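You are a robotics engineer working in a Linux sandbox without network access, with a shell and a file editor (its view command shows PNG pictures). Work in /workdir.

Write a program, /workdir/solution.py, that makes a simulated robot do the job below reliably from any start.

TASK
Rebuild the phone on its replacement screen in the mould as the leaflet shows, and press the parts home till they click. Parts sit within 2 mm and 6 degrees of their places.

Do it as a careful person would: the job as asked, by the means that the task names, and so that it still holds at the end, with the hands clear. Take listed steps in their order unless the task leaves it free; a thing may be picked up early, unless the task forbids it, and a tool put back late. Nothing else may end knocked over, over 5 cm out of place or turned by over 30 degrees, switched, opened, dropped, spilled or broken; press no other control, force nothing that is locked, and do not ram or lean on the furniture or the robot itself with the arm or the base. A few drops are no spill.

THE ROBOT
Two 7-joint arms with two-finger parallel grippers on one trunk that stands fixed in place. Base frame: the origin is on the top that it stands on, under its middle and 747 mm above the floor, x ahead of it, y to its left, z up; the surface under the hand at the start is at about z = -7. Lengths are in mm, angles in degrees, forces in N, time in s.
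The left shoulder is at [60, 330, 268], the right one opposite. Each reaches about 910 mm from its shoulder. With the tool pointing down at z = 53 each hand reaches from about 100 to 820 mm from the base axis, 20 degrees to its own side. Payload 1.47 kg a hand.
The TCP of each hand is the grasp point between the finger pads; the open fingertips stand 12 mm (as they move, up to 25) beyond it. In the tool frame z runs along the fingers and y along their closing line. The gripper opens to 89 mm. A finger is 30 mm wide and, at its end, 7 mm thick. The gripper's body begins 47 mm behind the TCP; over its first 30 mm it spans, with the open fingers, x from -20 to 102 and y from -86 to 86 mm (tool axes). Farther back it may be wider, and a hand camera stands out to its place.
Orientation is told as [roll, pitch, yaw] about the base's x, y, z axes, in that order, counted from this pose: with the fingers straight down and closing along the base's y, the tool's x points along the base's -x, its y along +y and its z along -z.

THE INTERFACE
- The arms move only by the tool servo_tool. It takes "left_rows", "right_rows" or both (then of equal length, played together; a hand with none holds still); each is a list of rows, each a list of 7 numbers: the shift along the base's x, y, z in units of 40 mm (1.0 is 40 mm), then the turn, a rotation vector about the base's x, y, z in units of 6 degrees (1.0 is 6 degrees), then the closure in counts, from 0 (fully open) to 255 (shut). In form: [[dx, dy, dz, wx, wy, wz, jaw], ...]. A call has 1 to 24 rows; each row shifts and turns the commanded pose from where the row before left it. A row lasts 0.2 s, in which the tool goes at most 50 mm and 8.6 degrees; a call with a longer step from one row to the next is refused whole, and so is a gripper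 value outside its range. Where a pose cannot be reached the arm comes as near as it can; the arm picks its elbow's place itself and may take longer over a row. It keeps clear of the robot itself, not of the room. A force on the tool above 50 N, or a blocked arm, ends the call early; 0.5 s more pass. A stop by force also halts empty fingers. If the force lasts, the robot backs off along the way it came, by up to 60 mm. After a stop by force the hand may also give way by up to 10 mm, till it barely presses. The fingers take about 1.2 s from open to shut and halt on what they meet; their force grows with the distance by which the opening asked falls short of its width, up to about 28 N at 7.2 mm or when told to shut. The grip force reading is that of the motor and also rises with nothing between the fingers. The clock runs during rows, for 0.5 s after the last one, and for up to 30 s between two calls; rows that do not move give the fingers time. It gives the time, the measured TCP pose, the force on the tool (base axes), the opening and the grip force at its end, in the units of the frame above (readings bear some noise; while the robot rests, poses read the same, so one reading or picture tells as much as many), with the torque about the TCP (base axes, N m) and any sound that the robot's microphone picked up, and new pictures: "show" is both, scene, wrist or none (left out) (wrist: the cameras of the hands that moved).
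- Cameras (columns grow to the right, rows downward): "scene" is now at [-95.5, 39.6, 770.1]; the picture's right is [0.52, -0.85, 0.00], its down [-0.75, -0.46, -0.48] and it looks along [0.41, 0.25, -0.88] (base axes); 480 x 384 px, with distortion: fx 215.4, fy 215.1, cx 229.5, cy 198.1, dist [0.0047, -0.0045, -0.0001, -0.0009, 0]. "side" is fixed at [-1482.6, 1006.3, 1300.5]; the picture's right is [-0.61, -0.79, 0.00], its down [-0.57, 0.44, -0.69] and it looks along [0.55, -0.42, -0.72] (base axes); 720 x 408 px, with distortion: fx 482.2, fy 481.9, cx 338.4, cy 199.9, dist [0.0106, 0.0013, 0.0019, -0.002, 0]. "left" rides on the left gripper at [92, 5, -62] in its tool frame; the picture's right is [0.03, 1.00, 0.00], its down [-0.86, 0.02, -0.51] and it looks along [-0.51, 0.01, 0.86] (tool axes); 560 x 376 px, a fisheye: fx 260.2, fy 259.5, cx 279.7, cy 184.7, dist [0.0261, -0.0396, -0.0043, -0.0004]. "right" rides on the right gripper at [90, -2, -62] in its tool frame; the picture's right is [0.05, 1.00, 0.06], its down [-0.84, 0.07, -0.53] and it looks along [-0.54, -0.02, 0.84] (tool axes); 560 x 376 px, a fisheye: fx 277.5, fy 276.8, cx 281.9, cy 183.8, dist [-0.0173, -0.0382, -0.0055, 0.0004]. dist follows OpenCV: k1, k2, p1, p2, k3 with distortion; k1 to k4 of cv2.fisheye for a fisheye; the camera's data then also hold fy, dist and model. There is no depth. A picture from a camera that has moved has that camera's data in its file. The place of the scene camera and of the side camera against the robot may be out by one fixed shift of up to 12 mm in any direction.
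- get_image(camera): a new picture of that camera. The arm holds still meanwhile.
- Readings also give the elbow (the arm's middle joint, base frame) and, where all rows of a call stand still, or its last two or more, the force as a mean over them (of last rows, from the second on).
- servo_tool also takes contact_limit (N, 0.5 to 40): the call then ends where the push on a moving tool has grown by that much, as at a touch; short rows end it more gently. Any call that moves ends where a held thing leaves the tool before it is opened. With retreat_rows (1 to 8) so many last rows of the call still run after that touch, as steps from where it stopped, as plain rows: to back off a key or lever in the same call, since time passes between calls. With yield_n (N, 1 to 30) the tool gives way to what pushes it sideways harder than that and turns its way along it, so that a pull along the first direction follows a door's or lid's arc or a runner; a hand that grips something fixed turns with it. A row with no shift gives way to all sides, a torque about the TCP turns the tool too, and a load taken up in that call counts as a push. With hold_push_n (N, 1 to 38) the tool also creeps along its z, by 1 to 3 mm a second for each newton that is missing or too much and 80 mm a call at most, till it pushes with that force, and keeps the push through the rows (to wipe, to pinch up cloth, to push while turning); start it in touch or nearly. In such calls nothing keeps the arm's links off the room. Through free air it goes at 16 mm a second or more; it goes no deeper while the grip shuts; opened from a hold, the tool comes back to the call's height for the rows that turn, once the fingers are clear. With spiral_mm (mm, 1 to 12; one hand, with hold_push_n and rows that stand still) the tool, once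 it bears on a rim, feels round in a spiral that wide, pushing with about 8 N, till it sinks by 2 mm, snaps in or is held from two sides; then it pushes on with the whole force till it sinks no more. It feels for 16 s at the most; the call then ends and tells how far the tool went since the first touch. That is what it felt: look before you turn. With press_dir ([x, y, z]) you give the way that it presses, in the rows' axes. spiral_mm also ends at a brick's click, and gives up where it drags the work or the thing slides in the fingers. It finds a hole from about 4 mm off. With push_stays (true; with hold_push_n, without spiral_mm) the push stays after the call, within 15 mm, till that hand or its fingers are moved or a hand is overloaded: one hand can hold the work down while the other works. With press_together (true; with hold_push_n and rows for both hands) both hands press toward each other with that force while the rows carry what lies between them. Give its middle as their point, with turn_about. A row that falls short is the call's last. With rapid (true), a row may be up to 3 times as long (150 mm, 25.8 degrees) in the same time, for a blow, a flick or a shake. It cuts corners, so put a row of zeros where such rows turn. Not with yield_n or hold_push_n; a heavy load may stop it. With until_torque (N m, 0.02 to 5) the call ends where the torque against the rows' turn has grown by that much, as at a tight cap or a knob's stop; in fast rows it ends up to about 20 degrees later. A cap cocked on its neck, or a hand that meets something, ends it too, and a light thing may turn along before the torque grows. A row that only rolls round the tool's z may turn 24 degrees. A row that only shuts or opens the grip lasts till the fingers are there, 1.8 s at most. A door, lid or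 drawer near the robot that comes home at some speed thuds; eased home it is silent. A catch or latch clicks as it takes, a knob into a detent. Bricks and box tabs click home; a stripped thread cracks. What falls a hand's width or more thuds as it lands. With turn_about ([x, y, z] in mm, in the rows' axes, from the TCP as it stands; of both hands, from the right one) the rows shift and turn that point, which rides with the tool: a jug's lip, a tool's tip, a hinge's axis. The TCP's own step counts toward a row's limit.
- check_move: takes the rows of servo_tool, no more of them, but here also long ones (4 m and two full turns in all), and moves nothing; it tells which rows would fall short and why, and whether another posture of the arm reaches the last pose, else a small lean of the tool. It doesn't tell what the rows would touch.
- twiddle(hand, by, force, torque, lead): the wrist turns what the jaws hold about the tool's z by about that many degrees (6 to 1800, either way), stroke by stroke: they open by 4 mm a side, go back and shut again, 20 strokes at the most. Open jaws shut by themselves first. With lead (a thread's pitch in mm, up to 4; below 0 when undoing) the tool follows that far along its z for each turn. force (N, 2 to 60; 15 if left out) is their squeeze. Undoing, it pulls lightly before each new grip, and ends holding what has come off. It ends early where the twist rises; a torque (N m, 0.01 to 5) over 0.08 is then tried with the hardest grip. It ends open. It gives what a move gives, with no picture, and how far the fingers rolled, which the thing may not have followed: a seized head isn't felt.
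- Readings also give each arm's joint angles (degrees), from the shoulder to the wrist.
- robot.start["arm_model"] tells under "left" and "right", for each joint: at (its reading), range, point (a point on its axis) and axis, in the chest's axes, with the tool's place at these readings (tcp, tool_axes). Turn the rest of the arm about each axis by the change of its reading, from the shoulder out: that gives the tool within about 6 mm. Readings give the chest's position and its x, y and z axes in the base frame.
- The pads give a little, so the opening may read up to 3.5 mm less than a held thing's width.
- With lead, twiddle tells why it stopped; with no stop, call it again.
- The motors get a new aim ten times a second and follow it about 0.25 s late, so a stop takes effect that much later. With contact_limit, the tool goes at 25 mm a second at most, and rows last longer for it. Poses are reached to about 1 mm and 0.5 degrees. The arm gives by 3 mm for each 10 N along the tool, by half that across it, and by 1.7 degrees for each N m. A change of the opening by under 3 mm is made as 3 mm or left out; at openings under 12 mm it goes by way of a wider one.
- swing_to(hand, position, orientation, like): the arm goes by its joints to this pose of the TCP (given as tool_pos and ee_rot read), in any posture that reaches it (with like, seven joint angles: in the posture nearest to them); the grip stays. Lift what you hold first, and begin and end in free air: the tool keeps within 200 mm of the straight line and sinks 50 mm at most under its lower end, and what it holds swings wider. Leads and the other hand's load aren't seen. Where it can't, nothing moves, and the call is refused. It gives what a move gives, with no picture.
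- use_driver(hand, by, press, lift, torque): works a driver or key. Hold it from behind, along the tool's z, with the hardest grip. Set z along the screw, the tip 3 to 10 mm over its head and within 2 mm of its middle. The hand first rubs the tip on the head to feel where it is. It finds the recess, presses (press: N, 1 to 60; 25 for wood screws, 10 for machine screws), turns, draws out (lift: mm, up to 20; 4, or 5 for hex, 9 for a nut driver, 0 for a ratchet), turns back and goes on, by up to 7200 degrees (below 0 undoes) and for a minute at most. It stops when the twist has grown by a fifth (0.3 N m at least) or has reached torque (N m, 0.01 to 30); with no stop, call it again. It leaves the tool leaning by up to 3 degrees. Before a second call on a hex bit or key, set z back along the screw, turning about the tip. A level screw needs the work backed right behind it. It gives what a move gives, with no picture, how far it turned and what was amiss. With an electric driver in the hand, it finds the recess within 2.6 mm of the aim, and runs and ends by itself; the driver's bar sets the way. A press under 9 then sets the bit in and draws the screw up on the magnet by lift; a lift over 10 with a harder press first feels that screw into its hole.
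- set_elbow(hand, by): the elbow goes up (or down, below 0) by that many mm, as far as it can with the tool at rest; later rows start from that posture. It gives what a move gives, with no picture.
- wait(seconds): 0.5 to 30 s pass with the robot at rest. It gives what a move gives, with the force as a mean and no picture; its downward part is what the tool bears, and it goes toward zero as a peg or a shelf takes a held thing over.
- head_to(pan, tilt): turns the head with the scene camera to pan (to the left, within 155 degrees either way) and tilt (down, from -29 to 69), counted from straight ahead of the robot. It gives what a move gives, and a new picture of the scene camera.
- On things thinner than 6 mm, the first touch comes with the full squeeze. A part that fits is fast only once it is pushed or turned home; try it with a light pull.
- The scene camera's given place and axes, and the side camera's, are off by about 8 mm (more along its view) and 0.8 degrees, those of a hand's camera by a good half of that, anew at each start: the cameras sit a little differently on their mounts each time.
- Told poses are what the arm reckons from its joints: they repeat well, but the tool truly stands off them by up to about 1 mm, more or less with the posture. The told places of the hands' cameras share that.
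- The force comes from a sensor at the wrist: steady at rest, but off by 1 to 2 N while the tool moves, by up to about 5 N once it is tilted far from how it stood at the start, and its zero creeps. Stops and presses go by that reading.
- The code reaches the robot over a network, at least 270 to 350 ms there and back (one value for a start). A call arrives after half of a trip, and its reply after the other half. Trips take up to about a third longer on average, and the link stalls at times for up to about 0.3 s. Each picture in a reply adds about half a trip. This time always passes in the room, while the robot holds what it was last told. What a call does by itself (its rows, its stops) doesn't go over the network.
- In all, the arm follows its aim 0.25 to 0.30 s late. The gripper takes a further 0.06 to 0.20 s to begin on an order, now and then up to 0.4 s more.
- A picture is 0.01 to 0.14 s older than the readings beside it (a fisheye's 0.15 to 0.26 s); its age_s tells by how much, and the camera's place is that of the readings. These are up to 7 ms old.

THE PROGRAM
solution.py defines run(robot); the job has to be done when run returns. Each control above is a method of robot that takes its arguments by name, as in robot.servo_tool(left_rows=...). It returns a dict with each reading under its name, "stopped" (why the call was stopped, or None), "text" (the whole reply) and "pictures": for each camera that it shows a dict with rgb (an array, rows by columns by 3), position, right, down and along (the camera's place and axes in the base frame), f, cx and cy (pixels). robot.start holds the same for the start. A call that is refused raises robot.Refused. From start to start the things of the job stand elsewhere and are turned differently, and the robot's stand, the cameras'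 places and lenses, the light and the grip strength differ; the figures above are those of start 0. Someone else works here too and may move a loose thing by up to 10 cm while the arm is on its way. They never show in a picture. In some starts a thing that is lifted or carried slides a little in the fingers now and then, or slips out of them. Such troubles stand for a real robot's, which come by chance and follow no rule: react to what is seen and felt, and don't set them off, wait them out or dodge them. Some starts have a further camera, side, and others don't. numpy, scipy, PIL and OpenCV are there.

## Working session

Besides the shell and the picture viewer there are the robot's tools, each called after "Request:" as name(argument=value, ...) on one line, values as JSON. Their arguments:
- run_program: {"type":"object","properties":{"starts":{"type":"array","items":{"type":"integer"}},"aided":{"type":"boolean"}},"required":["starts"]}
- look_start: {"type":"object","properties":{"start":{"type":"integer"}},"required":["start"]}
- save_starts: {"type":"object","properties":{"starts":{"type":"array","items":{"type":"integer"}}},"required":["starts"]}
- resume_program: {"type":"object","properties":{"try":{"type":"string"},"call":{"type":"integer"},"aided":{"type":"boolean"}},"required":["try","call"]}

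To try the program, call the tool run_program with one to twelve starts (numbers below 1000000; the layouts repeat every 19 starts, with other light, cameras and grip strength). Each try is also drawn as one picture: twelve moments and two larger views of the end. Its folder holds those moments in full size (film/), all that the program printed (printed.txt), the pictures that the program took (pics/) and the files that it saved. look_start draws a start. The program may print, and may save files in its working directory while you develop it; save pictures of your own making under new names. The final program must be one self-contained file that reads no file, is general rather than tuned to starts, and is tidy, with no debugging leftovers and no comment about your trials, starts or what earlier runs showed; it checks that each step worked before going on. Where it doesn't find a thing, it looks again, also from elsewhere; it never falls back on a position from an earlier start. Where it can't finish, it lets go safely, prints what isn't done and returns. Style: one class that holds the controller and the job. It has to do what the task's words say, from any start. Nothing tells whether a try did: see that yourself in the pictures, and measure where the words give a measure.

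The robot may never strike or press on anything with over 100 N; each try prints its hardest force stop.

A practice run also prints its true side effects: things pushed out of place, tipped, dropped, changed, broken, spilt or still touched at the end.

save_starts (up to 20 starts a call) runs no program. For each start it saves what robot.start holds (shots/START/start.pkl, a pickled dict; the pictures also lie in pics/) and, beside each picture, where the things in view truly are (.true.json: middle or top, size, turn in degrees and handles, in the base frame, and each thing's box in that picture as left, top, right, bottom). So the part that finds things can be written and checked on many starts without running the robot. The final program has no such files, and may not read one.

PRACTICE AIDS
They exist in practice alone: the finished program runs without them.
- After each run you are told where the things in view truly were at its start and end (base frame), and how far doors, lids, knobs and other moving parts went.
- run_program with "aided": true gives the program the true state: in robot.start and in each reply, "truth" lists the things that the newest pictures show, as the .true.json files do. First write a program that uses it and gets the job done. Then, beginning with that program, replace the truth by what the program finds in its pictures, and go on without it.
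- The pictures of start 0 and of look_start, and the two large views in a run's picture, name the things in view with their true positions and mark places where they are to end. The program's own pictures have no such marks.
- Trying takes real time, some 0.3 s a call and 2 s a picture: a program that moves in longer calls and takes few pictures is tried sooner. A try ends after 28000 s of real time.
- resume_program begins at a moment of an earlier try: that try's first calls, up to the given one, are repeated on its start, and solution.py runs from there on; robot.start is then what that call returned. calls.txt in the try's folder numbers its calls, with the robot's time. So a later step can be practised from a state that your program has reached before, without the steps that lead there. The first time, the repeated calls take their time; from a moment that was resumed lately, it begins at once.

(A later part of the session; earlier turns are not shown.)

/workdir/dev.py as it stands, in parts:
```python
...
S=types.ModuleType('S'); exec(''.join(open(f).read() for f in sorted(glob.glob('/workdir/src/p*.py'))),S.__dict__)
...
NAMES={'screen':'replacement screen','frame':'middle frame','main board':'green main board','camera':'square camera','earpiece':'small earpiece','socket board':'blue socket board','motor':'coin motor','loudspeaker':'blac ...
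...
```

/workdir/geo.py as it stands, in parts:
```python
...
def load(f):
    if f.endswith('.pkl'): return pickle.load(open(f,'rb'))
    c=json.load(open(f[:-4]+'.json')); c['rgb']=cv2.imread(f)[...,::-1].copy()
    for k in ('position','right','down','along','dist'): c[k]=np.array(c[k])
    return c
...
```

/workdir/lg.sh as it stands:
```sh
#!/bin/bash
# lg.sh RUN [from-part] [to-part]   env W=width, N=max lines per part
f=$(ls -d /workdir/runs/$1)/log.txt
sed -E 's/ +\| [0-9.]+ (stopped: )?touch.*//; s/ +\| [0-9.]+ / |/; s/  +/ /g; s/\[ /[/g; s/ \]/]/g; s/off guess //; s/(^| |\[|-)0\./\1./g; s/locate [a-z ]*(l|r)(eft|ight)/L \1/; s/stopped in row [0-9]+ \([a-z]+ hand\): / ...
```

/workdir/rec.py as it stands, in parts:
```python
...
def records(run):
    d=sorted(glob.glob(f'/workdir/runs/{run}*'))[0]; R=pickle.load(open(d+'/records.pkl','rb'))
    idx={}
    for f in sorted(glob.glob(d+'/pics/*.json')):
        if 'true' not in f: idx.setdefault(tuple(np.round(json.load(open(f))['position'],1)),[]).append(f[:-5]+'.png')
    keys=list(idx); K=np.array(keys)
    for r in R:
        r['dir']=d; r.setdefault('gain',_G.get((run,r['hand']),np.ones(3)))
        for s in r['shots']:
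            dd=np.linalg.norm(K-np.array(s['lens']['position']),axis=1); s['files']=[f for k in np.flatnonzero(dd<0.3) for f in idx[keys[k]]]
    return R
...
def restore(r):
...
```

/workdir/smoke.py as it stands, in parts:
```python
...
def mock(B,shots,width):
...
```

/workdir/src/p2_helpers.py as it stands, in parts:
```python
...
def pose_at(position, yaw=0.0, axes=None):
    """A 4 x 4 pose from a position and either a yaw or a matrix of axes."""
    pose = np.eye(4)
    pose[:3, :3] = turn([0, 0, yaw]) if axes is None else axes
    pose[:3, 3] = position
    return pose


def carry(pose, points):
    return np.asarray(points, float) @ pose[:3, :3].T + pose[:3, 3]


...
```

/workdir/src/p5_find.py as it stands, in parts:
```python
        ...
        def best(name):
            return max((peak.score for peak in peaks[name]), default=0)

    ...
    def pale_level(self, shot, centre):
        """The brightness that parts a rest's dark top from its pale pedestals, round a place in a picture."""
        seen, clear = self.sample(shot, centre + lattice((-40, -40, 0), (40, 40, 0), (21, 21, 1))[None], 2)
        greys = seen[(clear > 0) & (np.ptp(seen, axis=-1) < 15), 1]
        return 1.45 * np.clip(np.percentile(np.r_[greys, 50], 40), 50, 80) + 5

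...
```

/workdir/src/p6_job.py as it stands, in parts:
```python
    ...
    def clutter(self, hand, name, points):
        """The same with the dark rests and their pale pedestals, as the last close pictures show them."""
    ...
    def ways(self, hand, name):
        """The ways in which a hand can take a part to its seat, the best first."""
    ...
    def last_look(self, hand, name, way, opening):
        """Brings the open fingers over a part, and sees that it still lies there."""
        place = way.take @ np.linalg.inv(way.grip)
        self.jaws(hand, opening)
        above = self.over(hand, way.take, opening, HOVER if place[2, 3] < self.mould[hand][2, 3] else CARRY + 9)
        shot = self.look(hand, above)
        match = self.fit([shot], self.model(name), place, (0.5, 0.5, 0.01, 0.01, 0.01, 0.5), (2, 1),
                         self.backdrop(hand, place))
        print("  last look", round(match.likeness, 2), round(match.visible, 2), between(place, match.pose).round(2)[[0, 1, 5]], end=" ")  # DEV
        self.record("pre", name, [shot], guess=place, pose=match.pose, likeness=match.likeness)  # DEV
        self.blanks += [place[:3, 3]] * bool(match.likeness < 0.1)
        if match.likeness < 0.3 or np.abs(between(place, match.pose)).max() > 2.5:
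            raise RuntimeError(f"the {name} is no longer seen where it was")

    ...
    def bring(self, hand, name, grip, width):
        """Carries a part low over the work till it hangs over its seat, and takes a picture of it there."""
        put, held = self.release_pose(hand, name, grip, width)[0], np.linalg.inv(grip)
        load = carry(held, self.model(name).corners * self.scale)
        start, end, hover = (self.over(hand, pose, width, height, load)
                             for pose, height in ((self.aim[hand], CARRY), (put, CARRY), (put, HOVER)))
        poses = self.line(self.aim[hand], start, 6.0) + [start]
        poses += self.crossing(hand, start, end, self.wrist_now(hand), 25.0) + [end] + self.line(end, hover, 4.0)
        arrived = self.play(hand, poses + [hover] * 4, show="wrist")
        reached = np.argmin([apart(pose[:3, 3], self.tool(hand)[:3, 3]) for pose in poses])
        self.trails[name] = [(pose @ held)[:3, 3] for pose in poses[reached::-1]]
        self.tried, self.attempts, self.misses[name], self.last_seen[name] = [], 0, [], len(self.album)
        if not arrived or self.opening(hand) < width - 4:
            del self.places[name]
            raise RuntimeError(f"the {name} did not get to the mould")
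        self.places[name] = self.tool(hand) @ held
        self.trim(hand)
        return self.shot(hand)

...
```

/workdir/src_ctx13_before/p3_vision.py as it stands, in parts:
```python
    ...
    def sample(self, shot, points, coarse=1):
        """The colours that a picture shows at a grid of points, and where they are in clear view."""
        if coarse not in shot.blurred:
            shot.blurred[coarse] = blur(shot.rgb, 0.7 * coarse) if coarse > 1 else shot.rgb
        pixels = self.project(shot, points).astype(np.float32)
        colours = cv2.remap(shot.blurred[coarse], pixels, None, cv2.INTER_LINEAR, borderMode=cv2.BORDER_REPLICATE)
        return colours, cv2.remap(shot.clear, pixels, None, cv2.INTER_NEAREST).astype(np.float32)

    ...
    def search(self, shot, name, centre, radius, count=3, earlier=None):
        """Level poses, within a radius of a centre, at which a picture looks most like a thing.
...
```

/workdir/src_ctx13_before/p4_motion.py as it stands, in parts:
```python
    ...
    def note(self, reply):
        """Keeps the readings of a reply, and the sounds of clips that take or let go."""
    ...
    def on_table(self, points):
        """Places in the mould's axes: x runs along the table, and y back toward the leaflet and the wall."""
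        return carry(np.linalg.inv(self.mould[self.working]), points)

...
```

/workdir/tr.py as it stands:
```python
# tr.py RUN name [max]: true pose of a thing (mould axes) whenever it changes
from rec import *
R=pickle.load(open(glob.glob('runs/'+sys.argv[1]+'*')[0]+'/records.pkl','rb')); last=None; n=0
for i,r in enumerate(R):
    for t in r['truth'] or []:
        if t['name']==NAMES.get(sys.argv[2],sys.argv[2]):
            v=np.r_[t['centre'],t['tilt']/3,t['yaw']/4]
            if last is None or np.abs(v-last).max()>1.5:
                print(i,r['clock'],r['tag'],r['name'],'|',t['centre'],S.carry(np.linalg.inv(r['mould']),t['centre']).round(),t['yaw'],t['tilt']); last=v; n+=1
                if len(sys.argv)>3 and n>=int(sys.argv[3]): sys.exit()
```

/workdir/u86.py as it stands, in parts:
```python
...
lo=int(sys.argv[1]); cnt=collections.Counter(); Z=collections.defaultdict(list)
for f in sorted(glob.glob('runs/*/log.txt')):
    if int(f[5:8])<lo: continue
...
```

```bash
cd /workdir; cat > u87.py <<'EOF'
# per part: time, first true pose after the drop, steps
from rec import *
import re
for d in sorted(glob.glob('runs/'+sys.argv[1]+'*')):
    txt=open(d+'/log.txt').read(); R=pickle.load(open(d+'/records.pkl','rb')); out=[]
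    blks=txt.split('\n== ')[1:]
    for b in blks:
        part=' '.join(b.split('\n')[0].split()[:-1]); n=b.count(' locate ')
        if part in S.POCKETED or n>5:
            rs=[r for r in R if r['name']==part and r['tag'] in('again','locate')][1:]
            t=[(S.carry(np.linalg.inv(r['mould']),t['centre']).round().astype(int).tolist(),t['tilt']) for r in rs for t in r['truth'] or [] if t['name']==NAMES[part]]
            out.append(f"{part[:3]} {n}{'FAIL' if '!!!' in b else ''} {str(t[0] if t else None).replace(' ','')}")
    print(d[-4:],' | '.join(out))
EOF
python3 u87.py 071
```

```text
3990 cam 4 ([138,18,-19],0) | ear 4 ([291,-97,-13],0) | mot 4 ([343,7,-4],0)
3991 cam 3 ([49,16,7],0) | ear 4 ([294,-117,-5],0) | mot 18FAIL ([-29,-8,5],180) | lou 18FAIL ([224,-99,-5],0)
3992 cam 6 ([-71,70,-19],180) | ear 18FAIL ([-98,30,-20],180) | mot 5 ([-232,22,-13],0)
3993 cam 12 ([-144,10,-13],0) | ear 4 ([40,-3,9],0) | mot 6 ([-56,-19,7],19)
3994 cam 6 ([136,-77,-19],180) | ear 4 ([94,-5,-20],0) | mot 5 ([95,10,-20],0)
3995 cam 6 ([50,21,7],15) | ear 18FAIL ([321,-133,-14],0) | mot 18FAIL None
3996 cam 18FAIL ([-124,-149,-19],180) | ear 6 ([-121,-94,-20],180) | mot 4 ([-86,-38,-10],0)
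3998 cam 6 ([344,51,-3],0) | ear 4 ([259,-35,-13],0) | soc 7 ([-42,4,6],5) | mot 4 ([264,-39,-13],0)
4001 cam 4 ([350,-40,-13],0) | ear 18FAIL ([95,-26,-19],180) | mot 7 ([192,-71,-15],180)
4003 cam 5 ([154,56,-13],0) | ear 8 ([249,40,-14],0) | soc 18FAIL ([-44,8,6],6) | mot 14 ([340,41,-14],180) | lou 18FAIL ([-49,8,7],13)
4006 cam 4 ([159,6,-13],0) | ear 16 ([320,-97,-14],0) | mot 4 ([218,-58,-14],0)
4007 cam 5 ([403,-14,-3],0) | ear 9 ([106,-4,-20],0) | mot 6 ([427,73,-14],180)
```

```bash
cd /workdir && N=48 W=130 ./lg.sh 071_start4003 socket motor | grep -v "^ L \|no way"; python3 tr.py 071_start4003 "socket board" 12; N=22 W=130 ./lg.sh 071_start3998 socket motor | grep -v "^ L \|no way"
```

```text
== socket board 1086.8
 way right (0,0,0,0,0,0,12.9,14) 9.9 risk .0 r 426 624
 ll .85 1.0 [-.1 .18 -.2] down -.2 grip False [-.77 .18 -.17] 35.5 35.3 [-.1 -.7 .6] lifted 35.3 [. . -.1]
 held .75 .89 [-.18 .34 -.1 -. . -.05] put 0 False [.05 -.16 .13] fall 12.9
 offset [4.6 1.74 2. .88 -6.51 -14.07]
 rest ('right',2) 2.2 touch 18 -.49 slid [2.9 -2.4 13.4] [1.1 -2. .2 13.2] [. -.8 3.4]
 offset [4.73 1.79 1.87 .76 -6.87 -14.11]
 rest ('right',4) 4.0 touch 25 -3.59 slid [-5.9 -. .] [-3.3 .2 -1. -.1] [1.1 -5.3 3.4]
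 offset [4.39 .61 1.61 -.47 -7.63 -8.92]
 rest ('right',2) 4.2 touch 18 -.4 slid [1.9 -4.8 8.5] [2.6 -5.2 .3 8.] [.3 -1.8 3.3]
 offset [4.9 .08 1.69 -.98 -9.25 -8.55]
 rest ('right',2) 6.2 touch 19 -.77 slid [1.4 -6.2 8.1] [2.1 -6.9 1.1 8.3] [.6 -1.9 3.9]
 offset [4.92 .43 1.24 . . -7.49]
 rest ('right',4) 7.6 touch 25 -.41 slid [-6.7 . -.] [-2.7 .2 .2 -.] [.4 -.1 .]
 offset [5.63 .17 1.31 -1. -8.44 -4.66]
 rest ('right',2) 8.3 touch 19 -.25 slid [.9 -7.4 4.4] [.8 -9. 1.1 4.4] [.3 -.8 3.4]
 offset [5.97 .13 1.83 -.93 -10.88 -4.54]
 rest ('right',4) 10.1 touch 25 -3.31 slid [-7.5 . .] [-2.4 .2 -.1 -.] [.1 -.2 -.2]
 offset [6.13 -.34 1.83 . -. -.08]
 rest ('right',2) 10.3 touch 19 -.81 slid [-.6 -8.5 .1] [.2 -8.7 1.1 .1] [.3 -1. 3.3]
 offset [6.41 .28 1.82 -1.19 -12.07 -.19]
 rest ('right',4) 11.8 touch 25 -3.41 slid [-8. . .] [-2.1 . .1 -.] [.1 -.6 .1]
 offset [5.42 .25 1.69 . -.01 .06]
 rest ('right',2) 12.3 touch 19 -.9 slid [.2 -7.8 -.1] [.5 -7.3 1.1 .] [.3 -1.9 3.7]
 offset [5.59 .28 1.59 -.87 -9.9 .2]
 way right (1,180,0,0,-15,-3,7.2,15) 24.4 risk 12.8 r 623 625
 ll .79 1.0 [.11 . -.] down 4.3 grip True [1.7 1.23 4.07] 17.5 16.5 [-.2 -.8 .3] lifted .0 [-.1 -.1 .]
TA: the fingers missed the socket board.
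 offset [5.98 1.12 1.3 -.84 -9.9 -.15]
 rest ('right',4) 13.1 touch 25 -2.32 slid [-7. -. -.] [-2.6 1.2 .3 -.2] [.6 -.2 .4]
 offset [6.08 1.09 1.79 -.82 -10.89 .07]
 rest ('right',2) 14.2 touch 18 -.96 slid [1.2 -7.7 -.1] [1.1 -8. 1. .] [.7 -1. 3.5]
 offset [6.28 .9 1.77 -.88 -10.87 .25]
0 64.4 cal mould | [210.0, 68.0, 8.0] [163.  31.  -5.] -67.0 0
29 718.6 locate camera | [209.0, 68.0, 8.0] [163.  30.  -5.] -74.0 0
50 1132.4 held socket board | [195.0, 281.0, 35.0] [-49.   6.  22.] -93.0 14
51 1154.0 locate socket board | [196.0, 276.0, 19.0] [-44.   8.   6.] -107.0 6
53 1209.8 locate socket board | [194.0, 276.0, 19.0] [-44.   6.   6.] -102.0 6
57 1310.3 locate socket board | [194.0, 274.0, 19.0] [-42.   6.   6.] -97.0 7
58 1338.6 locate socket board | [193.0, 274.0, 19.0] [-42.   5.   6.] -93.0 1
59 1365.0 locate socket board | [194.0, 274.0, 19.0] [-42.   6.   6.] -93.0 8
120 2726.6 locate loudspeaker | [193.0, 272.0, 19.0] [-40.   5.   7.] -93.0 10
123 2807.0 locate loudspeaker | [195.0, 269.0, 19.0] [-37.   8.   6.] -91.0 12
125 2867.0 locate loudspeaker | [194.0, 267.0, 20.0] [-35.   6.   7.] -90.0 14
129 2952.5 locate loudspeaker | [194.0, 265.0, 19.0] [-33.   6.   6.] -93.0 3
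== socket board 1080.2
 way left (0,180,0,0,0,0,12.9,16) 8.4 risk .0 r 220 150
 ll .89 1.0 [-.51 -.29 .15] down -.3 grip False [-.49 .09 .14] 33.6 33.5 [-1.7 .2 -.7] lifted 33.5 [-.2 . -.5]
 held .84 .89 [-.21 .03 -.07 . -. .2] put 4 False [-.39 .39 -.22] fall 12.7
 offset [3.12 -1.07 1.31 -.88 -4.36 17.57]
 rest ('left',2) 2.5 touch 21 .12 slid [-3.1 -4.6 -16.4] [-2.2 -4.2 1.3 -16.7] [-1.3 .4 2.4]
 offset [3.11 -1.17 1.06 -.78 -4.32 17.49]
 rest ('left',2) 4.6 touch 21 .28 slid [-3.6 -5.1 -16.3] [-3.9 -4.9 2.1 -16.3] [-1.5 -1.5 4.5]
 offset [3.07 -1.08 1.09 -.86 -4.34 17.45]
 rest ('left',4) 5.3 touch 36 -2.95 slid [-4.2 .7 .] [-4.3 -.1 -2.5 .] [-.3 1.2 -.8]
 offset [-.2 .96 1.55 . . -5.51]
 rest ('left',2) 6.5 touch 20 .02 slid [2.7 1.7 5.2] [.7 1. 2.7 5.1] [2.9 -.6 6.3]
 offset [.14 .37 1.12 . . 1.3]
 rest ('left',2) 2.5 touch 21 1.52 |heard: snap
pressed [-1. -2. 19.] [.11 .01 -.28] True
```

```bash
cd /workdir; cat > u88.py <<'EOF'
# effect of nudges at the seat by style
import glob,re,sys,collections
import numpy as np
st=collections.defaultdict(list)
for f in sorted(glob.glob('runs/*/log.txt')):
    if int(f[5:8])<int(sys.argv[1]): continue
    txt=open(f).read(); txt=re.sub(r' +\| [0-9.]+ [^\n]*\n','',txt)
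    for blk in txt.split('\n== ')[1:]:
        part=' '.join(blk.split('\n')[0].split()[:-1]); L=[l for l in blk.split('\n') if l.startswith(('  offset [','  rest','  way'))]
        seen=collections.Counter()
        for a,b,c in zip(L,L[1:],L[2:]):
            m=re.search(r"rest \('\w+', (\d+)\).*touch (\d+) (\S+) +slid",b)
            if m and 'offset' in a and 'offset' in c:
                o0,o1=(np.array(re.search(r'\[([^\]]*)\]',x)[1].split(),float) for x in(a,c))
                kind='wedge' if int(m[1])>3 else 'top0' if int(m[2])<6 else 'top/'
                seen[kind]+=1
                if seen[kind]<=2: st[part,kind].append((np.hypot(*o0[:2]),np.hypot(*o1[:2]),abs(o0[5]),abs(o1[5])))
for k in sorted(st):
    v=np.array(st[k]); print(k,len(v),'before',np.median(v[:,0]).round(1),'after',np.median(v[:,1]).round(1),'good',int((v[:,1]<np.maximum(.6*v[:,0],.8)).sum()),'worse',int((v[:,1]>v[:,0]+.4).sum()))
EOF
python3 u88.py 50
```

```text
('camera', 'top/') 12 before 0.3 after 0.4 good 12 worse 2
('camera', 'top0') 5 before 0.3 after 0.3 good 5 worse 0
('camera', 'wedge') 18 before 0.6 after 0.3 good 17 worse 1
('cover', 'top/') 6 before 0.9 after 0.8 good 2 worse 0
('cover', 'wedge') 1 before 1.1 after 0.3 good 1 worse 0
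('earpiece', 'wedge') 4 before 1.5 after 0.4 good 4 worse 0
('frame', 'top/') 26 before 1.1 after 0.9 good 9 worse 0
('loudspeaker', 'top/') 7 before 0.9 after 0.6 good 6 worse 0
('loudspeaker', 'top0') 3 before 2.6 after 0.4 good 3 worse 0
('loudspeaker', 'wedge') 2 before 1.1 after 1.8 good 0 worse 2
('main board', 'top/') 6 before 1.6 after 0.6 good 3 worse 0
('main board', 'top0') 1 before 2.1 after 0.3 good 1 worse 0
('main board', 'wedge') 1 before 5.7 after 0.5 good 1 worse 0
('motor', 'top/') 10 before 1.3 after 0.8 good 5 worse 0
('motor', 'top0') 2 before 1.1 after 0.3 good 2 worse 0
('motor', 'wedge') 10 before 1.4 after 0.6 good 8 worse 0
('shield', 'top/') 4 before 0.5 after 0.4 good 4 worse 0
('socket board', 'top/') 12 before 2.4 after 1.9 good 6 worse 1
('socket board', 'top0') 8 before 0.4 after 0.2 good 7 worse 0
('socket board', 'wedge') 3 before 4.9 after 4.4 good 1 worse 1
```

```bash
cd /workdir && cat > u89.py <<'EOF'
# u89.py RUN part [max]: compact story of a part: belief against truth at each locate, and what was done
from rec import *
import re
d=glob.glob('runs/'+sys.argv[1]+'*')[0]; part=sys.argv[2]; R=pickle.load(open(d+'/records.pkl','rb'))
txt=open(d+'/log.txt').read(); txt=re.sub(r' +\| [0-9.]+ [^\n]*50 N[^\n]*\n',' 50N ',txt); txt=re.sub(r' +\| [0-9.]+ [^\n]*out of reach[^\n]*\n','~',txt); txt=re.sub(r' +\| [0-9.]+ [^\n]*\n','',txt)
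blk=[b for b in txt.split('\n== ')[1:] if b.startswith(part)][0]
last=None; rs=[]
for r in R:
    for t in r['truth'] or []:
        if t['name']==NAMES[part]: last=(*S.carry(np.linalg.inv(r['mould']),t['centre']).round().astype(int).tolist(),t['tilt'])
    if r['tag']=='locate' and r['name']==part: rs.append((r,last))
prev=None
for k,((r,t),seg) in enumerate(zip(rs,blk.split(' locate ')[1:])):
    if len(sys.argv)>3 and k>=int(sys.argv[3]): break
    o=[]
    for m in re.finditer(r"  way \w+ (\([^)]*\)) \S+ risk (\S+)|last look (\S+)|down (\S+)|lifted (\S+)|(snag|50N|LET GO|put|pressed)|rest \('\w+', (\d+)\)|touch (\d+ \S+)|slid \[([^\]]*)\] \[([^\]]*)\]|Trying again: ([^\n]*)|sighting (\d+ \S+)",seg):
        g=m.groups()
        o.append(g[0].replace(' ','')+' r'+g[1] if g[0] else 'll'+g[2] if g[2] else 'dn'+g[3] if g[3] else 'w'+g[4] if g[4] else g[5] if g[5] else 'rest'+g[6] if g[6] else 't'+g[7] if g[7] else 'slid %.0f/%.0f'%tuple(np.hypot(*np.array(x.split(),float)[:2]) for x in(g[9],g[8])) if g[8] else ('' if 'missed' in g[10] or 'did not get' in g[10] else '!'+g[10].replace('the ','').replace(part,'')[:22]) if g[10] else 'S'+g[11])
    b=S.carry(np.linalg.inv(r['mould']),r['pose'][:3,3]).round().astype(int).tolist()
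    print(k,r['hand'][0],'%.2f'%r['likeness'],*b,r['roll'],('T'+str(t).replace(' ','')) if t!=prev else '','|',' '.join(x for x in o if x),'noway%d'%seg.count('no way') if 'no way' in seg else '','~' if '~' in seg else ''); prev=t
EOF
python3 u89.py 071_start3992 earpiece 12; echo; python3 u89.py 071_start4001 earpiece 12; echo; python3 u89.py 071_start3996 camera 9
```

```text
0 r 0.94 -250 57 -6 0 T(-250,57,-4,0) | (0,180,0,0,0,0,4.5,0) r0.0 ll0.95 dn0.2 w6.9 LET GO S1 1.03  ~
1 r 0.87 -97 30 -22 180 T(-97,30,-20,180) | (0,180,-13,180,0,0,0.1,0) r2.0 ll0.88 dn1.3grip w0.0  
2 r 0.86 -95 33 -22 180 T(-95,33,-20,180) | (1,180,0,0,0,0,0.3,0) r12.6 rest4 t25 1.91 slid 16/17  ~
3 r 0.87 -94 33 -22 180  | (0,180,0,180,0,0,0.1,0) r12.4 rest2 t18 0.03 slid 2/17  ~
4 r 0.88 -94 32 -22 180 T(-95,32,-20,180) | (0,180,0,180,0,0,0.1,0) r12.4 rest2 50N t18 1.19 50N slid 8/25  ~
5 r 0.88 -98 37 -22 180 T(-98,37,-20,180) | S15 0.68  ~
6 r 0.77 -281 -19 -14 90  | (0,0,13,0,0,0,0.4,35) r12.6 rest4 t18 1.73 slid 25/25  ~
7 r 0.81 -275 -21 -10 180  | (1,180,0,0,0,0,0.3,0) r0.0 ll0.18 ! is no longer seen whe  ~
8 r 0.74 -275 -21 -9 180  | (1,180,0,180,0,0,0.3,0) r0.0 rest0 t18 0.33 slid 25/24  
9 r 0.77 -280 -20 -10 180  |   ~
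10 r 0.75 -283 -20 -10 90  | (0,0,13,0,0,0,0.4,35) r7.5 ll0.23 ! is no longer seen whe  
11 r 0.86 -301 -38 -15 90  |   

0 r 0.94 280 -98 -8 0 T(280,-98,-5,0) | (0,0,0,180,3,0,3.6,6) r1.0 ll0.9 dn-0.7 w6.8 LET GO S0 1.14  ~
1 r 0.90 95 -26 -22 180 T(95,-26,-19,180) | (0,180,13,0,0,-3,0.1,3) r12.4 rest4 t21 5.51 !something is in way of  ~
2 r 0.89 95 -26 -22 180  | (0,180,13,0,0,-3,0.1,3) r12.4 rest0 t18 0.74 slid 25/24  ~
3 r 0.90 95 -8 -21 180 T(95,-8,-19,180) | (0,180,0,0,0,0,0.1,0) r12.4 rest0 t18 0.37 slid 10/10  
4 r 0.88 106 -8 -21 180 T(105,-8,-19,180) | (0,180,0,0,0,0,0.1,0) r12.4 rest4 t25 -0.14 slid 10/10  ~
5 r 0.90 106 -17 -22 180 T(106,-17,-19,180) | S2 0.95  
6 r 0.91 106 -17 -22 180  | (0,180,0,0,0,0,0.1,0) r12.4 rest4 t25 -0.42 slid 25/25  ~
7 r 0.92 105 7 -22 180 T(104,6,-19,180) | (0,180,0,0,-3,0,0.4,3) r0.0 ll0.86 dn2.1 50N w0.0  
8 r 0.90 106 4 -22 180 T(106,4,-19,180) | (0,180,0,0,0,0,0.1,0) r2.0 rest4 t25 0.12 slid 11/10  ~
9 r 0.91 102 -4 -22 180 T(101,-5,-19,180) | (0,180,-9,0,-3,-3,0.3,4) r9.0 ll0.86 dn2.9 snag w0.0  
10 r 0.91 102 -4 -22 180  | S15 0.69  ~
11 l 0.65 270 -14 -20 180 T(101,-4,-20,180) | (0,0,0,0,0,0,0.1,0) r12.4 rest5 t25 10.4 !something is in way of  ~

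0 l 0.90 -201 -115 -7 0 T(-201,-114,-4,0) | (0,0,0,90,-3,3,4.5,4) r0.0 ll0.56 dn-0.3 w11.2 LET GO S0 1.02  
1 l 0.89 -123 -149 -22 180 T(-124,-149,-19,180) | (0,180,0,0,-24,0,0.0,24) r12.5 rest2 !fingers do not feel .  
2 l 0.38 -96 -160 -20 180 T(-25,-143,-19,180) |   ~
3 l 0.39 -96 -161 -20 180  | S8 0.83  ~
4 l 0.75 -24 -143 -22 180 T(-25,-144,-19,180) | !left hand cannot reach  ~
5 l 0.72 -24 -143 -21 180  | rest1 !left hand does not get  ~
6 l 0.77 -24 -143 -22 180 T(-24,-143,-19,180) | !left hand cannot reach  
7 l 0.74 -24 -144 -22 180 T(-24,-144,-18,180) | S18 0.61  ~
8 l 0.87 -8 9 -22 180 T(-25,-144,-19,180) | S19 0.59  ~
```

```bash
cd /workdir && cat > u90.py <<'EOF'
# u90.py run name k ... : rectified views round a located part, with the clutter heights
from smoke import *
def setup(run,name,k):
    R=records(run); rs=[r for r in R if r['tag']=='locate' and r['name']==name]; r=rs[k]; B,shots=restore(r)
    mock(B,shots,0); B.places={name:r['pose']}; B.stands={}; B.carried={n:n==name or n in r['seated'] for n in S.ORDER}; B.tried=[]
    for q in R:
        if q['tag']=='locate' and q['name'] not in B.stands: B.stands[q['name']]=q['pose']
        for t in q['truth'] or []:
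            for n in S.ORDER:
                if NAMES[n]==t['name'] and not B.carried[n] and n not in B.places: B.places[n]=B.stands[n]=S.pose_at([*t['centre'][:2],r['mould'][2,3]-7],t['yaw'])
    B.rest_rise=rs[0]['pose'][2,3]-rs[0]['mould'][2,3]-S.PEDESTAL; B.roll[name]=r['roll']
    B.close_shots=[(s,B.pale_level(s,r['guess'][:3,3])) for s in shots]
    return B,shots,r
def draw(run,name,k):
    B,shots,r=setup(run,name,k); h=r['hand']; M=B.mould[h]; c=B.on_table(r['pose'][:3,3])
    g=np.arange(-45,45,.5); X,Y=np.meshgrid(g+c[0],g+c[1]); P=S.carry(M,np.c_[X.ravel(),Y.ravel(),np.full(X.size,c[2])])
    H=np.concatenate([B.clutter(h,name,p) for p in np.array_split(P,20)]).reshape(X.shape)
    row=[np.uint8(np.clip(B.sample(s,P.reshape(*X.shape,3))[0]*1.5,0,255))[...,::-1] for s in shots]+[cv2.applyColorMap(np.uint8(np.clip(H/15,0,1)*255),cv2.COLORMAP_JET)]
    ring=S.carry(M,c+[[14*np.cos(a),14*np.sin(a),0] for a in range(12)])
    print(run,name,k,[np.median(B.sample(s,ring[None],2)[0][0],axis=0).round() for s in shots],[round(p) for _,p in B.close_shots])
    return np.vstack([x[::-1] for x in row])
if __name__=='__main__':
    a=sys.argv[1:]
    cv2.imwrite('v/a.png',np.hstack([draw(a[i],a[i+1],int(a[i+2])) for i in range(0,len(a),3)]))
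EOF
python3 u90.py 071_start3992 earpiece 1 071_start3992 earpiece 2 071_start4001 earpiece 4 071_start4001 earpiece 7 071_start3996 camera 1 071_start3995 earpiece 1
```

```text
071_start3992 earpiece 1 [array([30., 83., 97.], dtype=float32), array([ 36.,  98., 114.], dtype=float32)] [121, 121]
071_start3992 earpiece 2 [array([28., 74., 88.], dtype=float32), array([ 39., 104., 119.], dtype=float32)] [121, 121]
071_start4001 earpiece 4 [array([ 25.,  97., 112.], dtype=float32), array([ 33., 113., 132.], dtype=float32)] [88, 109]
071_start4001 earpiece 7 [array([ 27.,  98., 115.], dtype=float32), array([ 27., 101., 117.], dtype=float32)] [107, 94]
071_start3996 camera 1 [array([143., 135., 132.], dtype=float32), array([135., 128., 124.], dtype=float32)] [121, 121]
071_start3995 earpiece 1 [array([57., 58., 61.], dtype=float32), array([67., 66., 70.], dtype=float32)] [93, 100]
```

View /workdir/v/a.png

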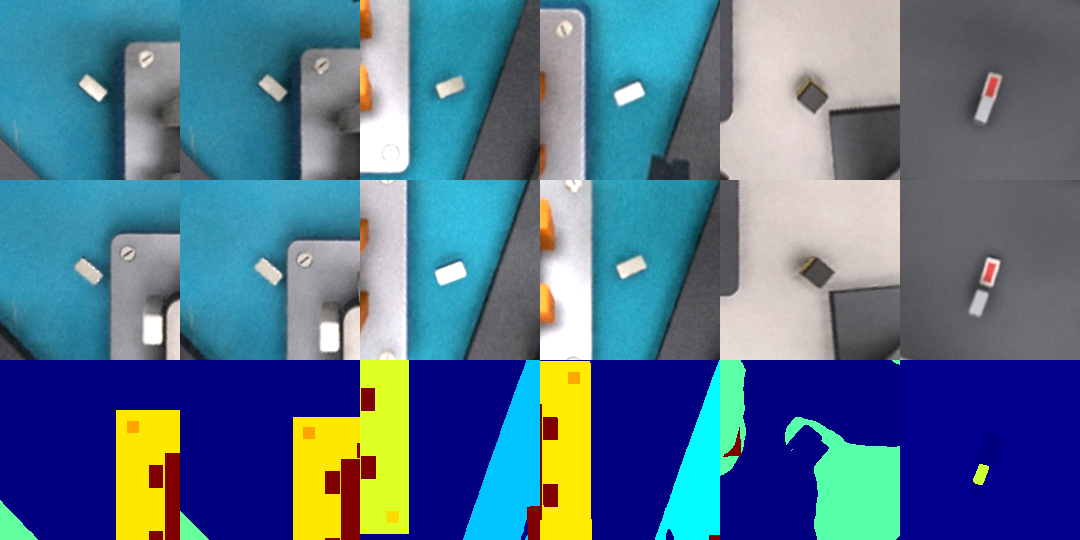

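```bash
cd /workdir && cat > u91.py <<'EOF'
from u90 import *
a=sys.argv[1:]
for i in range(0,len(a),3):
    B,shots,r=setup(a[i],a[i+1],int(a[i+2])); h=r['hand']; W=B.ways(h,a[i+1]); best={}
    for w in W: best.setdefault((w.note[0],w.note[2]*(1 if (w.note[1]+w.note[3])%360==0 else -1)),w)
    print(a[i:i+3],[(k,w.note[4:6],round(float(w.cost),1),round(float(w.risk),1)) for k,w in best.items()][:7])
EOF
python3 u91.py 071_start3992 earpiece 1 071_start3992 earpiece 2 071_start4001 earpiece 4 071_start4001 earpiece 6; python3 u89.py 071_start3995 earpiece 8;  python3 u89.py 071_start4006 earpiece 16
```

```text
['071_start3992', 'earpiece', '1'] [((0, -13), (0, 0), 2.9, 2.0), ((0, 0), (0, 0), 12.5, 12.4), ((1, 0), (0, 0), 12.8, 12.6), ((0, -9), (0, 0), 13.1, 12.4), ((0, 9), (0, 0), 13.1, 12.4), ((0, 13), (0, 0), 13.3, 12.4), ((1, -9), (0, 0), 13.4, 12.6)]
['071_start3992', 'earpiece', '2'] [((0, 0), (0, 0), 12.5, 12.4), ((1, 0), (0, 0), 12.8, 12.6), ((0, -9), (0, 0), 13.1, 12.4), ((0, 9), (0, 0), 13.1, 12.4), ((0, 13), (0, 0), 13.3, 12.4), ((0, -13), (0, 0), 13.3, 12.4), ((1, -9), (0, 0), 13.4, 12.6)]
['071_start4001', 'earpiece', '4'] [((0, 0), (0, 0), 12.7, 12.4), ((1, 0), (0, 0), 13.1, 12.6), ((0, -9), (0, 0), 13.3, 12.4), ((0, -13), (0, 0), 13.6, 12.4), ((1, -9), (0, 0), 13.7, 12.6), ((1, 9), (0, 0), 14.1, 12.6), ((1, 13), (0, 0), 14.4, 12.6)]
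['071_start4001', 'earpiece', '6'] [((0, 0), (0, 0), 13.0, 12.4), ((0, -9), (0, 0), 13.6, 12.4), ((0, -13), (0, 0), 13.8, 12.4), ((1, 9), (0, 0), 14.3, 12.6), ((1, 13), (0, 0), 14.5, 12.6), ((0, 9), (3, 0), 14.7, 12.4), ((1, 0), (0, -3), 14.9, 12.6)]
0 r 0.94 318 -145 -8 0 T(318,-145,-5,0) | (0,0,0,0,0,0,4.5,0) r0.0 ll0.9 dn-0.5 snag w6.8 LET GO S0 1.22  ~
1 r 0.94 322 -133 -16 0 T(321,-133,-14,0) | (0,0,0,0,0,0,4.5,0) r0.0 ll0.87 dn2.1 snag snag  
2 r 0.94 322 -133 -16 0 T(322,-133,-14,0) | (0,0,0,180,0,0,4.5,0) r0.0 ll0.78 dn1.9 snag snag  ~
3 r 0.94 322 -133 -16 0  | (0,180,0,0,0,0,4.5,0) r0.0 ll0.8 dn2.1 snag snag  ~
4 r 0.93 323 -133 -16 0  | (0,180,0,180,0,0,4.5,0) r0.0 rest5 t25 1.1 slid 10/10  
5 r 0.95 325 -134 -16 0 T(324,-135,-14,0) | (0,0,0,0,0,0,4.5,0) r0.0 ll0.89 dn1.7 snag snag  
6 r 0.94 326 -134 -16 0 T(325,-135,-14,0) | (0,0,0,180,0,0,4.5,0) r0.0 ll0.78 dn2.1 snag snag  
7 r 0.94 326 -134 -16 0  | (0,180,0,0,0,0,4.5,0) r0.0 ll0.79 dn2.0 snag snag  
0 r 0.94 332 -102 -7 0 T(332,-102,-5,0) | (0,180,0,180,-15,0,4.6,15) r0.0 ll0.88 dn-0.1 w6.8 LET GO S0 1.16  
1 r 0.94 320 -98 -16 0 T(320,-97,-14,0) | (0,180,0,180,-15,0,4.6,15) r12.4 rest4 t28 0.4 slid 26/26  ~
2 r 0.93 319 -99 -16 0 T(319,-98,-14,0) |   ~
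3 r 0.95 319 -99 -16 0  | (0,180,0,180,-15,0,4.6,15) r12.4 rest4 t34 0.54 slid 25/24  ~
4 r 0.93 319 -99 -16 0  |   ~
5 r 0.95 319 -99 -16 0  | (0,180,0,180,-15,0,4.6,15) r12.4 rest4 t34 -0.62 slid 10/25  ~
6 r 0.95 321 -95 -16 0 T(321,-95,-14,0) | (0,180,0,180,-15,0,4.6,15) r12.4 rest4 t27 -0.1 slid 27/26  ~
7 r 0.92 322 -94 -16 0 T(322,-94,-14,0) | (0,180,0,180,-15,0,4.6,15) r12.4 rest4 t33 6.23 !something is in way of  ~
8 r 0.94 322 -94 -16 0  | (0,180,0,180,-15,0,4.6,15) r12.4 rest5 t33 -0.44 slid 4/25  
9 r 0.95 322 -93 -16 0 T(322,-93,-14,0) | (0,180,0,180,-15,0,4.6,15) r12.4 rest4 t25 0.52 slid 10/10  ~
10 r 0.94 316 -95 -16 0 T(316,-95,-14,0) | (0,180,0,180,-15,0,4.6,15) r12.4 rest4 t28 -0.05 slid 9/10  ~
11 r 0.95 322 -95 -16 0 T(322,-96,-14,0) | (0,180,0,180,-15,0,4.6,15) r12.4 rest4 t28 0.48 slid 27/26  ~
12 r 0.94 321 -93 -17 0 T(321,-93,-14,0) | (0,180,0,180,-15,0,4.6,15) r12.4 rest5 t25 1.46 slid 9/10  ~
13 r 0.95 321 -118 -16 0 T(321,-118,-14,0) | (0,180,0,180,-21,0,5.3,21) r8.4 ll0.92 dn3.3 w6.8 put  
14 r 0.94 52 0 3 0 T(52,0,5,0) | rest0 t0 0.46 pressed  
15 r 0.93 52 0 3 0  |   
```

```bash
cd /workdir
for s in 3990 3991 3992 3993 3994 3995 3996 3998 4001 4003 4006 4007; do for p in camera earpiece motor; do python3 u89.py 071_start$s $p | tail -n +2 | grep " dn" | sed "s/^/$s ${p:0:3} /" & done; wait; done > /tmp/picks.txt; grep -v "snag snag" /tmp/picks.txt | sed -E 's/ T\([^)]*\)//; s/ ~//; s/ +/ /g; s/ ll[-0-9.]+//; s/ S[0-9]+ .*//' | awk '$5>0.8' | cut -c1-95
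```

```text
3990 ear 1 l 0.91 292 -97 -15 0 | (1,0,0,0,0,0,6.0,0) r0.0 dn1.2 w13.6 put 
3990 cam 1 l 0.92 138 18 -21 0 | (0,0,0,0,0,0,4.5,0) r0.0 dn0.8 w10.3 put 
3990 mot 1 l 0.94 343 8 -6 0 | (0,180,0,210,0,0,4.3,0) r0.0 dn-0.7 w9.7 put 
3991 ear 1 r 0.92 295 -117 -7 0 | (0,180,0,180,0,0,4.4,0) r1.0 dn0.5 w6.8 put 
3992 mot 1 r 0.92 -231 22 -15 0 | (0,180,0,210,0,0,4.3,0) r0.0 dn2.1grip snag w0.0 
3992 mot 2 r 0.91 -231 19 -15 0 | (1,0,0,210,0,0,4.3,0) r0.0 dn0.7 w9.7 put 
3992 ear 1 r 0.87 -97 30 -22 180 | (0,180,-13,180,0,0,0.1,0) r2.0 dn1.3grip w0.0 
3992 cam 1 r 0.87 -70 70 -22 180 | (0,180,0,180,0,0,0.1,0) r0.0 dn2.6 w10.8 put 
3992 cam 3 r 0.91 -33 -73 -22 0 | (0,0,0,180,0,0,4.5,0) r0.0 dn1.3 w10.3 put 
3993 ear 1 r 0.87 40 -4 7 0 | (0,0,0,180,0,0,4.6,0) r0.0 dn1.2 w6.8 put 
3993 cam 1 l 0.87 -143 10 -16 0 | (0,0,0,0,0,0,4.6,0) r0.0 dn1.4 w10.9
3993 cam 6 l 0.90 -20 -95 -22 180 | (1,0,0,90,-6,-3,0.7,7) r0.0 dn2.7 w10.9 put 
3993 cam 9 r 0.88 -82 -71 -22 0 | (0,0,-9,270,0,0,4.6,0) r0.0 dn0.9 w10.9 put 
3994 cam 3 l 0.92 -39 -74 -22 0 | (1,180,9,180,0,0,4.5,0) r0.0 dn1.4 w10.8 put 
3994 mot 2 r 0.93 95 11 -23 0 | (0,180,13,0,0,0,4.4,0) r0.0 dn1.8 w10.1 put 
3994 ear 1 r 0.93 94 -4 -22 0 | (1,0,13,180,0,0,6.1,0) r0.0 dn1.0 w13.7 put 
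3996 mot 1 l 0.89 -86 -38 -12 0 | (1,0,-13,210,0,0,4.4,0) r2.0 dn0.6 w9.9 put 
3996 ear 2 l 0.89 -123 -70 -22 180 | (1,180,0,0,-9,0,0.0,9) r1.6 dn1.8 w14.0 put 
3996 ear 3 l 0.90 -46 49 -12 0 | (1,0,-9,180,0,0,3.1,0) r0.0 dn0.8 w14.0 put 
3998 cam 2 r 0.88 344 52 -5 0 | (0,0,0,0,0,0,5.7,6) r1.0 dn-0.2 w10.4 put 
3998 mot 1 l 0.94 264 -39 -15 0 | (0,180,13,120,0,0,5.3,25) r0.0 dn1.3 w9.2 put 
3998 ear 1 r 0.91 258 -35 -15 0 | (0,0,-9,0,0,0,3.9,10) r0.0 dn1.0 w6.4 put 
4001 mot 1 l 0.93 192 -72 -16 180 | (0,0,0,0,0,0,0.0,0) r0.0 dn0.6 w9.6 put 
4001 mot 3 l 0.92 53 63 -22 180 | (0,180,0,270,0,0,0.0,0) r0.0 dn0.9 w9.6 put 
4001 mot 4 l 0.88 45 49 -12 0 | (1,180,-9,0,0,0,5.2,14) r0.0 dn0.6 w9.6 put 
4001 ear 7 r 0.92 105 7 -22 180 | (0,180,0,0,-3,0,0.4,3) r0.0 dn2.1 50N w0.0 
4001 ear 9 r 0.91 102 -4 -22 180 | (0,180,-9,0,-3,-3,0.3,4) r9.0 dn2.9 snag w0.0 
4001 cam 1 r 0.89 350 -40 -16 0 | (0,0,13,90,0,0,4.5,0) r0.0 dn1.7 w10.8 put 
4003 mot 7 l 0.89 312 41 -16 180 | (0,0,0,0,0,0,0.0,0) r0.0 dn1.1 w9.6 put 
4003 mot 8 l 0.93 45 57 -22 180 | (0,0,13,270,0,0,0.0,0) r2.0 dn1.7 w9.6 put 
4003 mot 10 l 0.85 49 45 -12 0 | (1,0,-13,150,0,0,6.5,23) r0.0 dn1.2 w9.6 put 
4003 ear 5 r 0.93 286 87 -15 0 | (0,0,0,180,0,0,5.4,3) r0.0 dn0.5 w6.9 put 
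4003 cam 2 r 0.88 177 56 -15 0 | (0,0,0,270,0,0,4.6,0) r2.0 dn0.1 w10.9 put 
4006 mot 1 r 0.94 218 -58 -17 0 | (1,0,0,210,0,0,4.3,0) r0.0 dn1.3 w9.5 put 
4006 ear 13 r 0.95 321 -118 -16 0 | (0,180,0,180,-21,0,5.3,21) r8.4 dn3.3 w6.8 put 
4006 cam 1 r 0.83 160 7 -16 0 | (0,0,-9,180,0,0,4.5,0) r0.0 dn1.2 w10.6 put 
4007 cam 2 r 0.95 403 -13 -6 0 | (0,0,0,180,0,0,4.6,0) r0.0 dn-0.1 w10.8 put 
4007 ear 1 r 0.93 107 -4 -21 0 | (1,0,13,180,0,0,6.1,0) r0.0 dn0.4 w13.9
4007 ear 2 r 0.91 102 18 -22 180 | (0,180,13,0,0,0,0.1,0) r2.0 dn1.0 w6.8 put 
4007 ear 3 l 0.82 -46 46 -14 90 | (0,180,-13,0,0,0,0.5,35) r2.0 dn3.0 w13.9 put 
4007 ear 4 l 0.89 -4 -1 4 0 | (0,180,0,180,-3,0,3.9,3) r0.0 dn1.9 snag w0.0 
4007 ear 5 l 0.86 -13 -2 3 0 | (0,180,-9,180,-6,0,3.5,6) r0.0 dn2.4 snag w0.0 
4007 ear 6 r 0.84 -13 -3 4 0 | (1,0,0,180,0,0,6.1,0) r0.0 dn1.2 w13.9 put 
4007 mot 1 l 0.92 427 73 -17 180 | (0,0,0,0,0,0,0.0,0) r10.0 dn1.8 w10.0 put 
4007 mot 3 l 0.91 -56 45 -12 0 | (1,180,-9,30,0,0,3.5,6) r0.0 dn1.0 w10.0 put 
```

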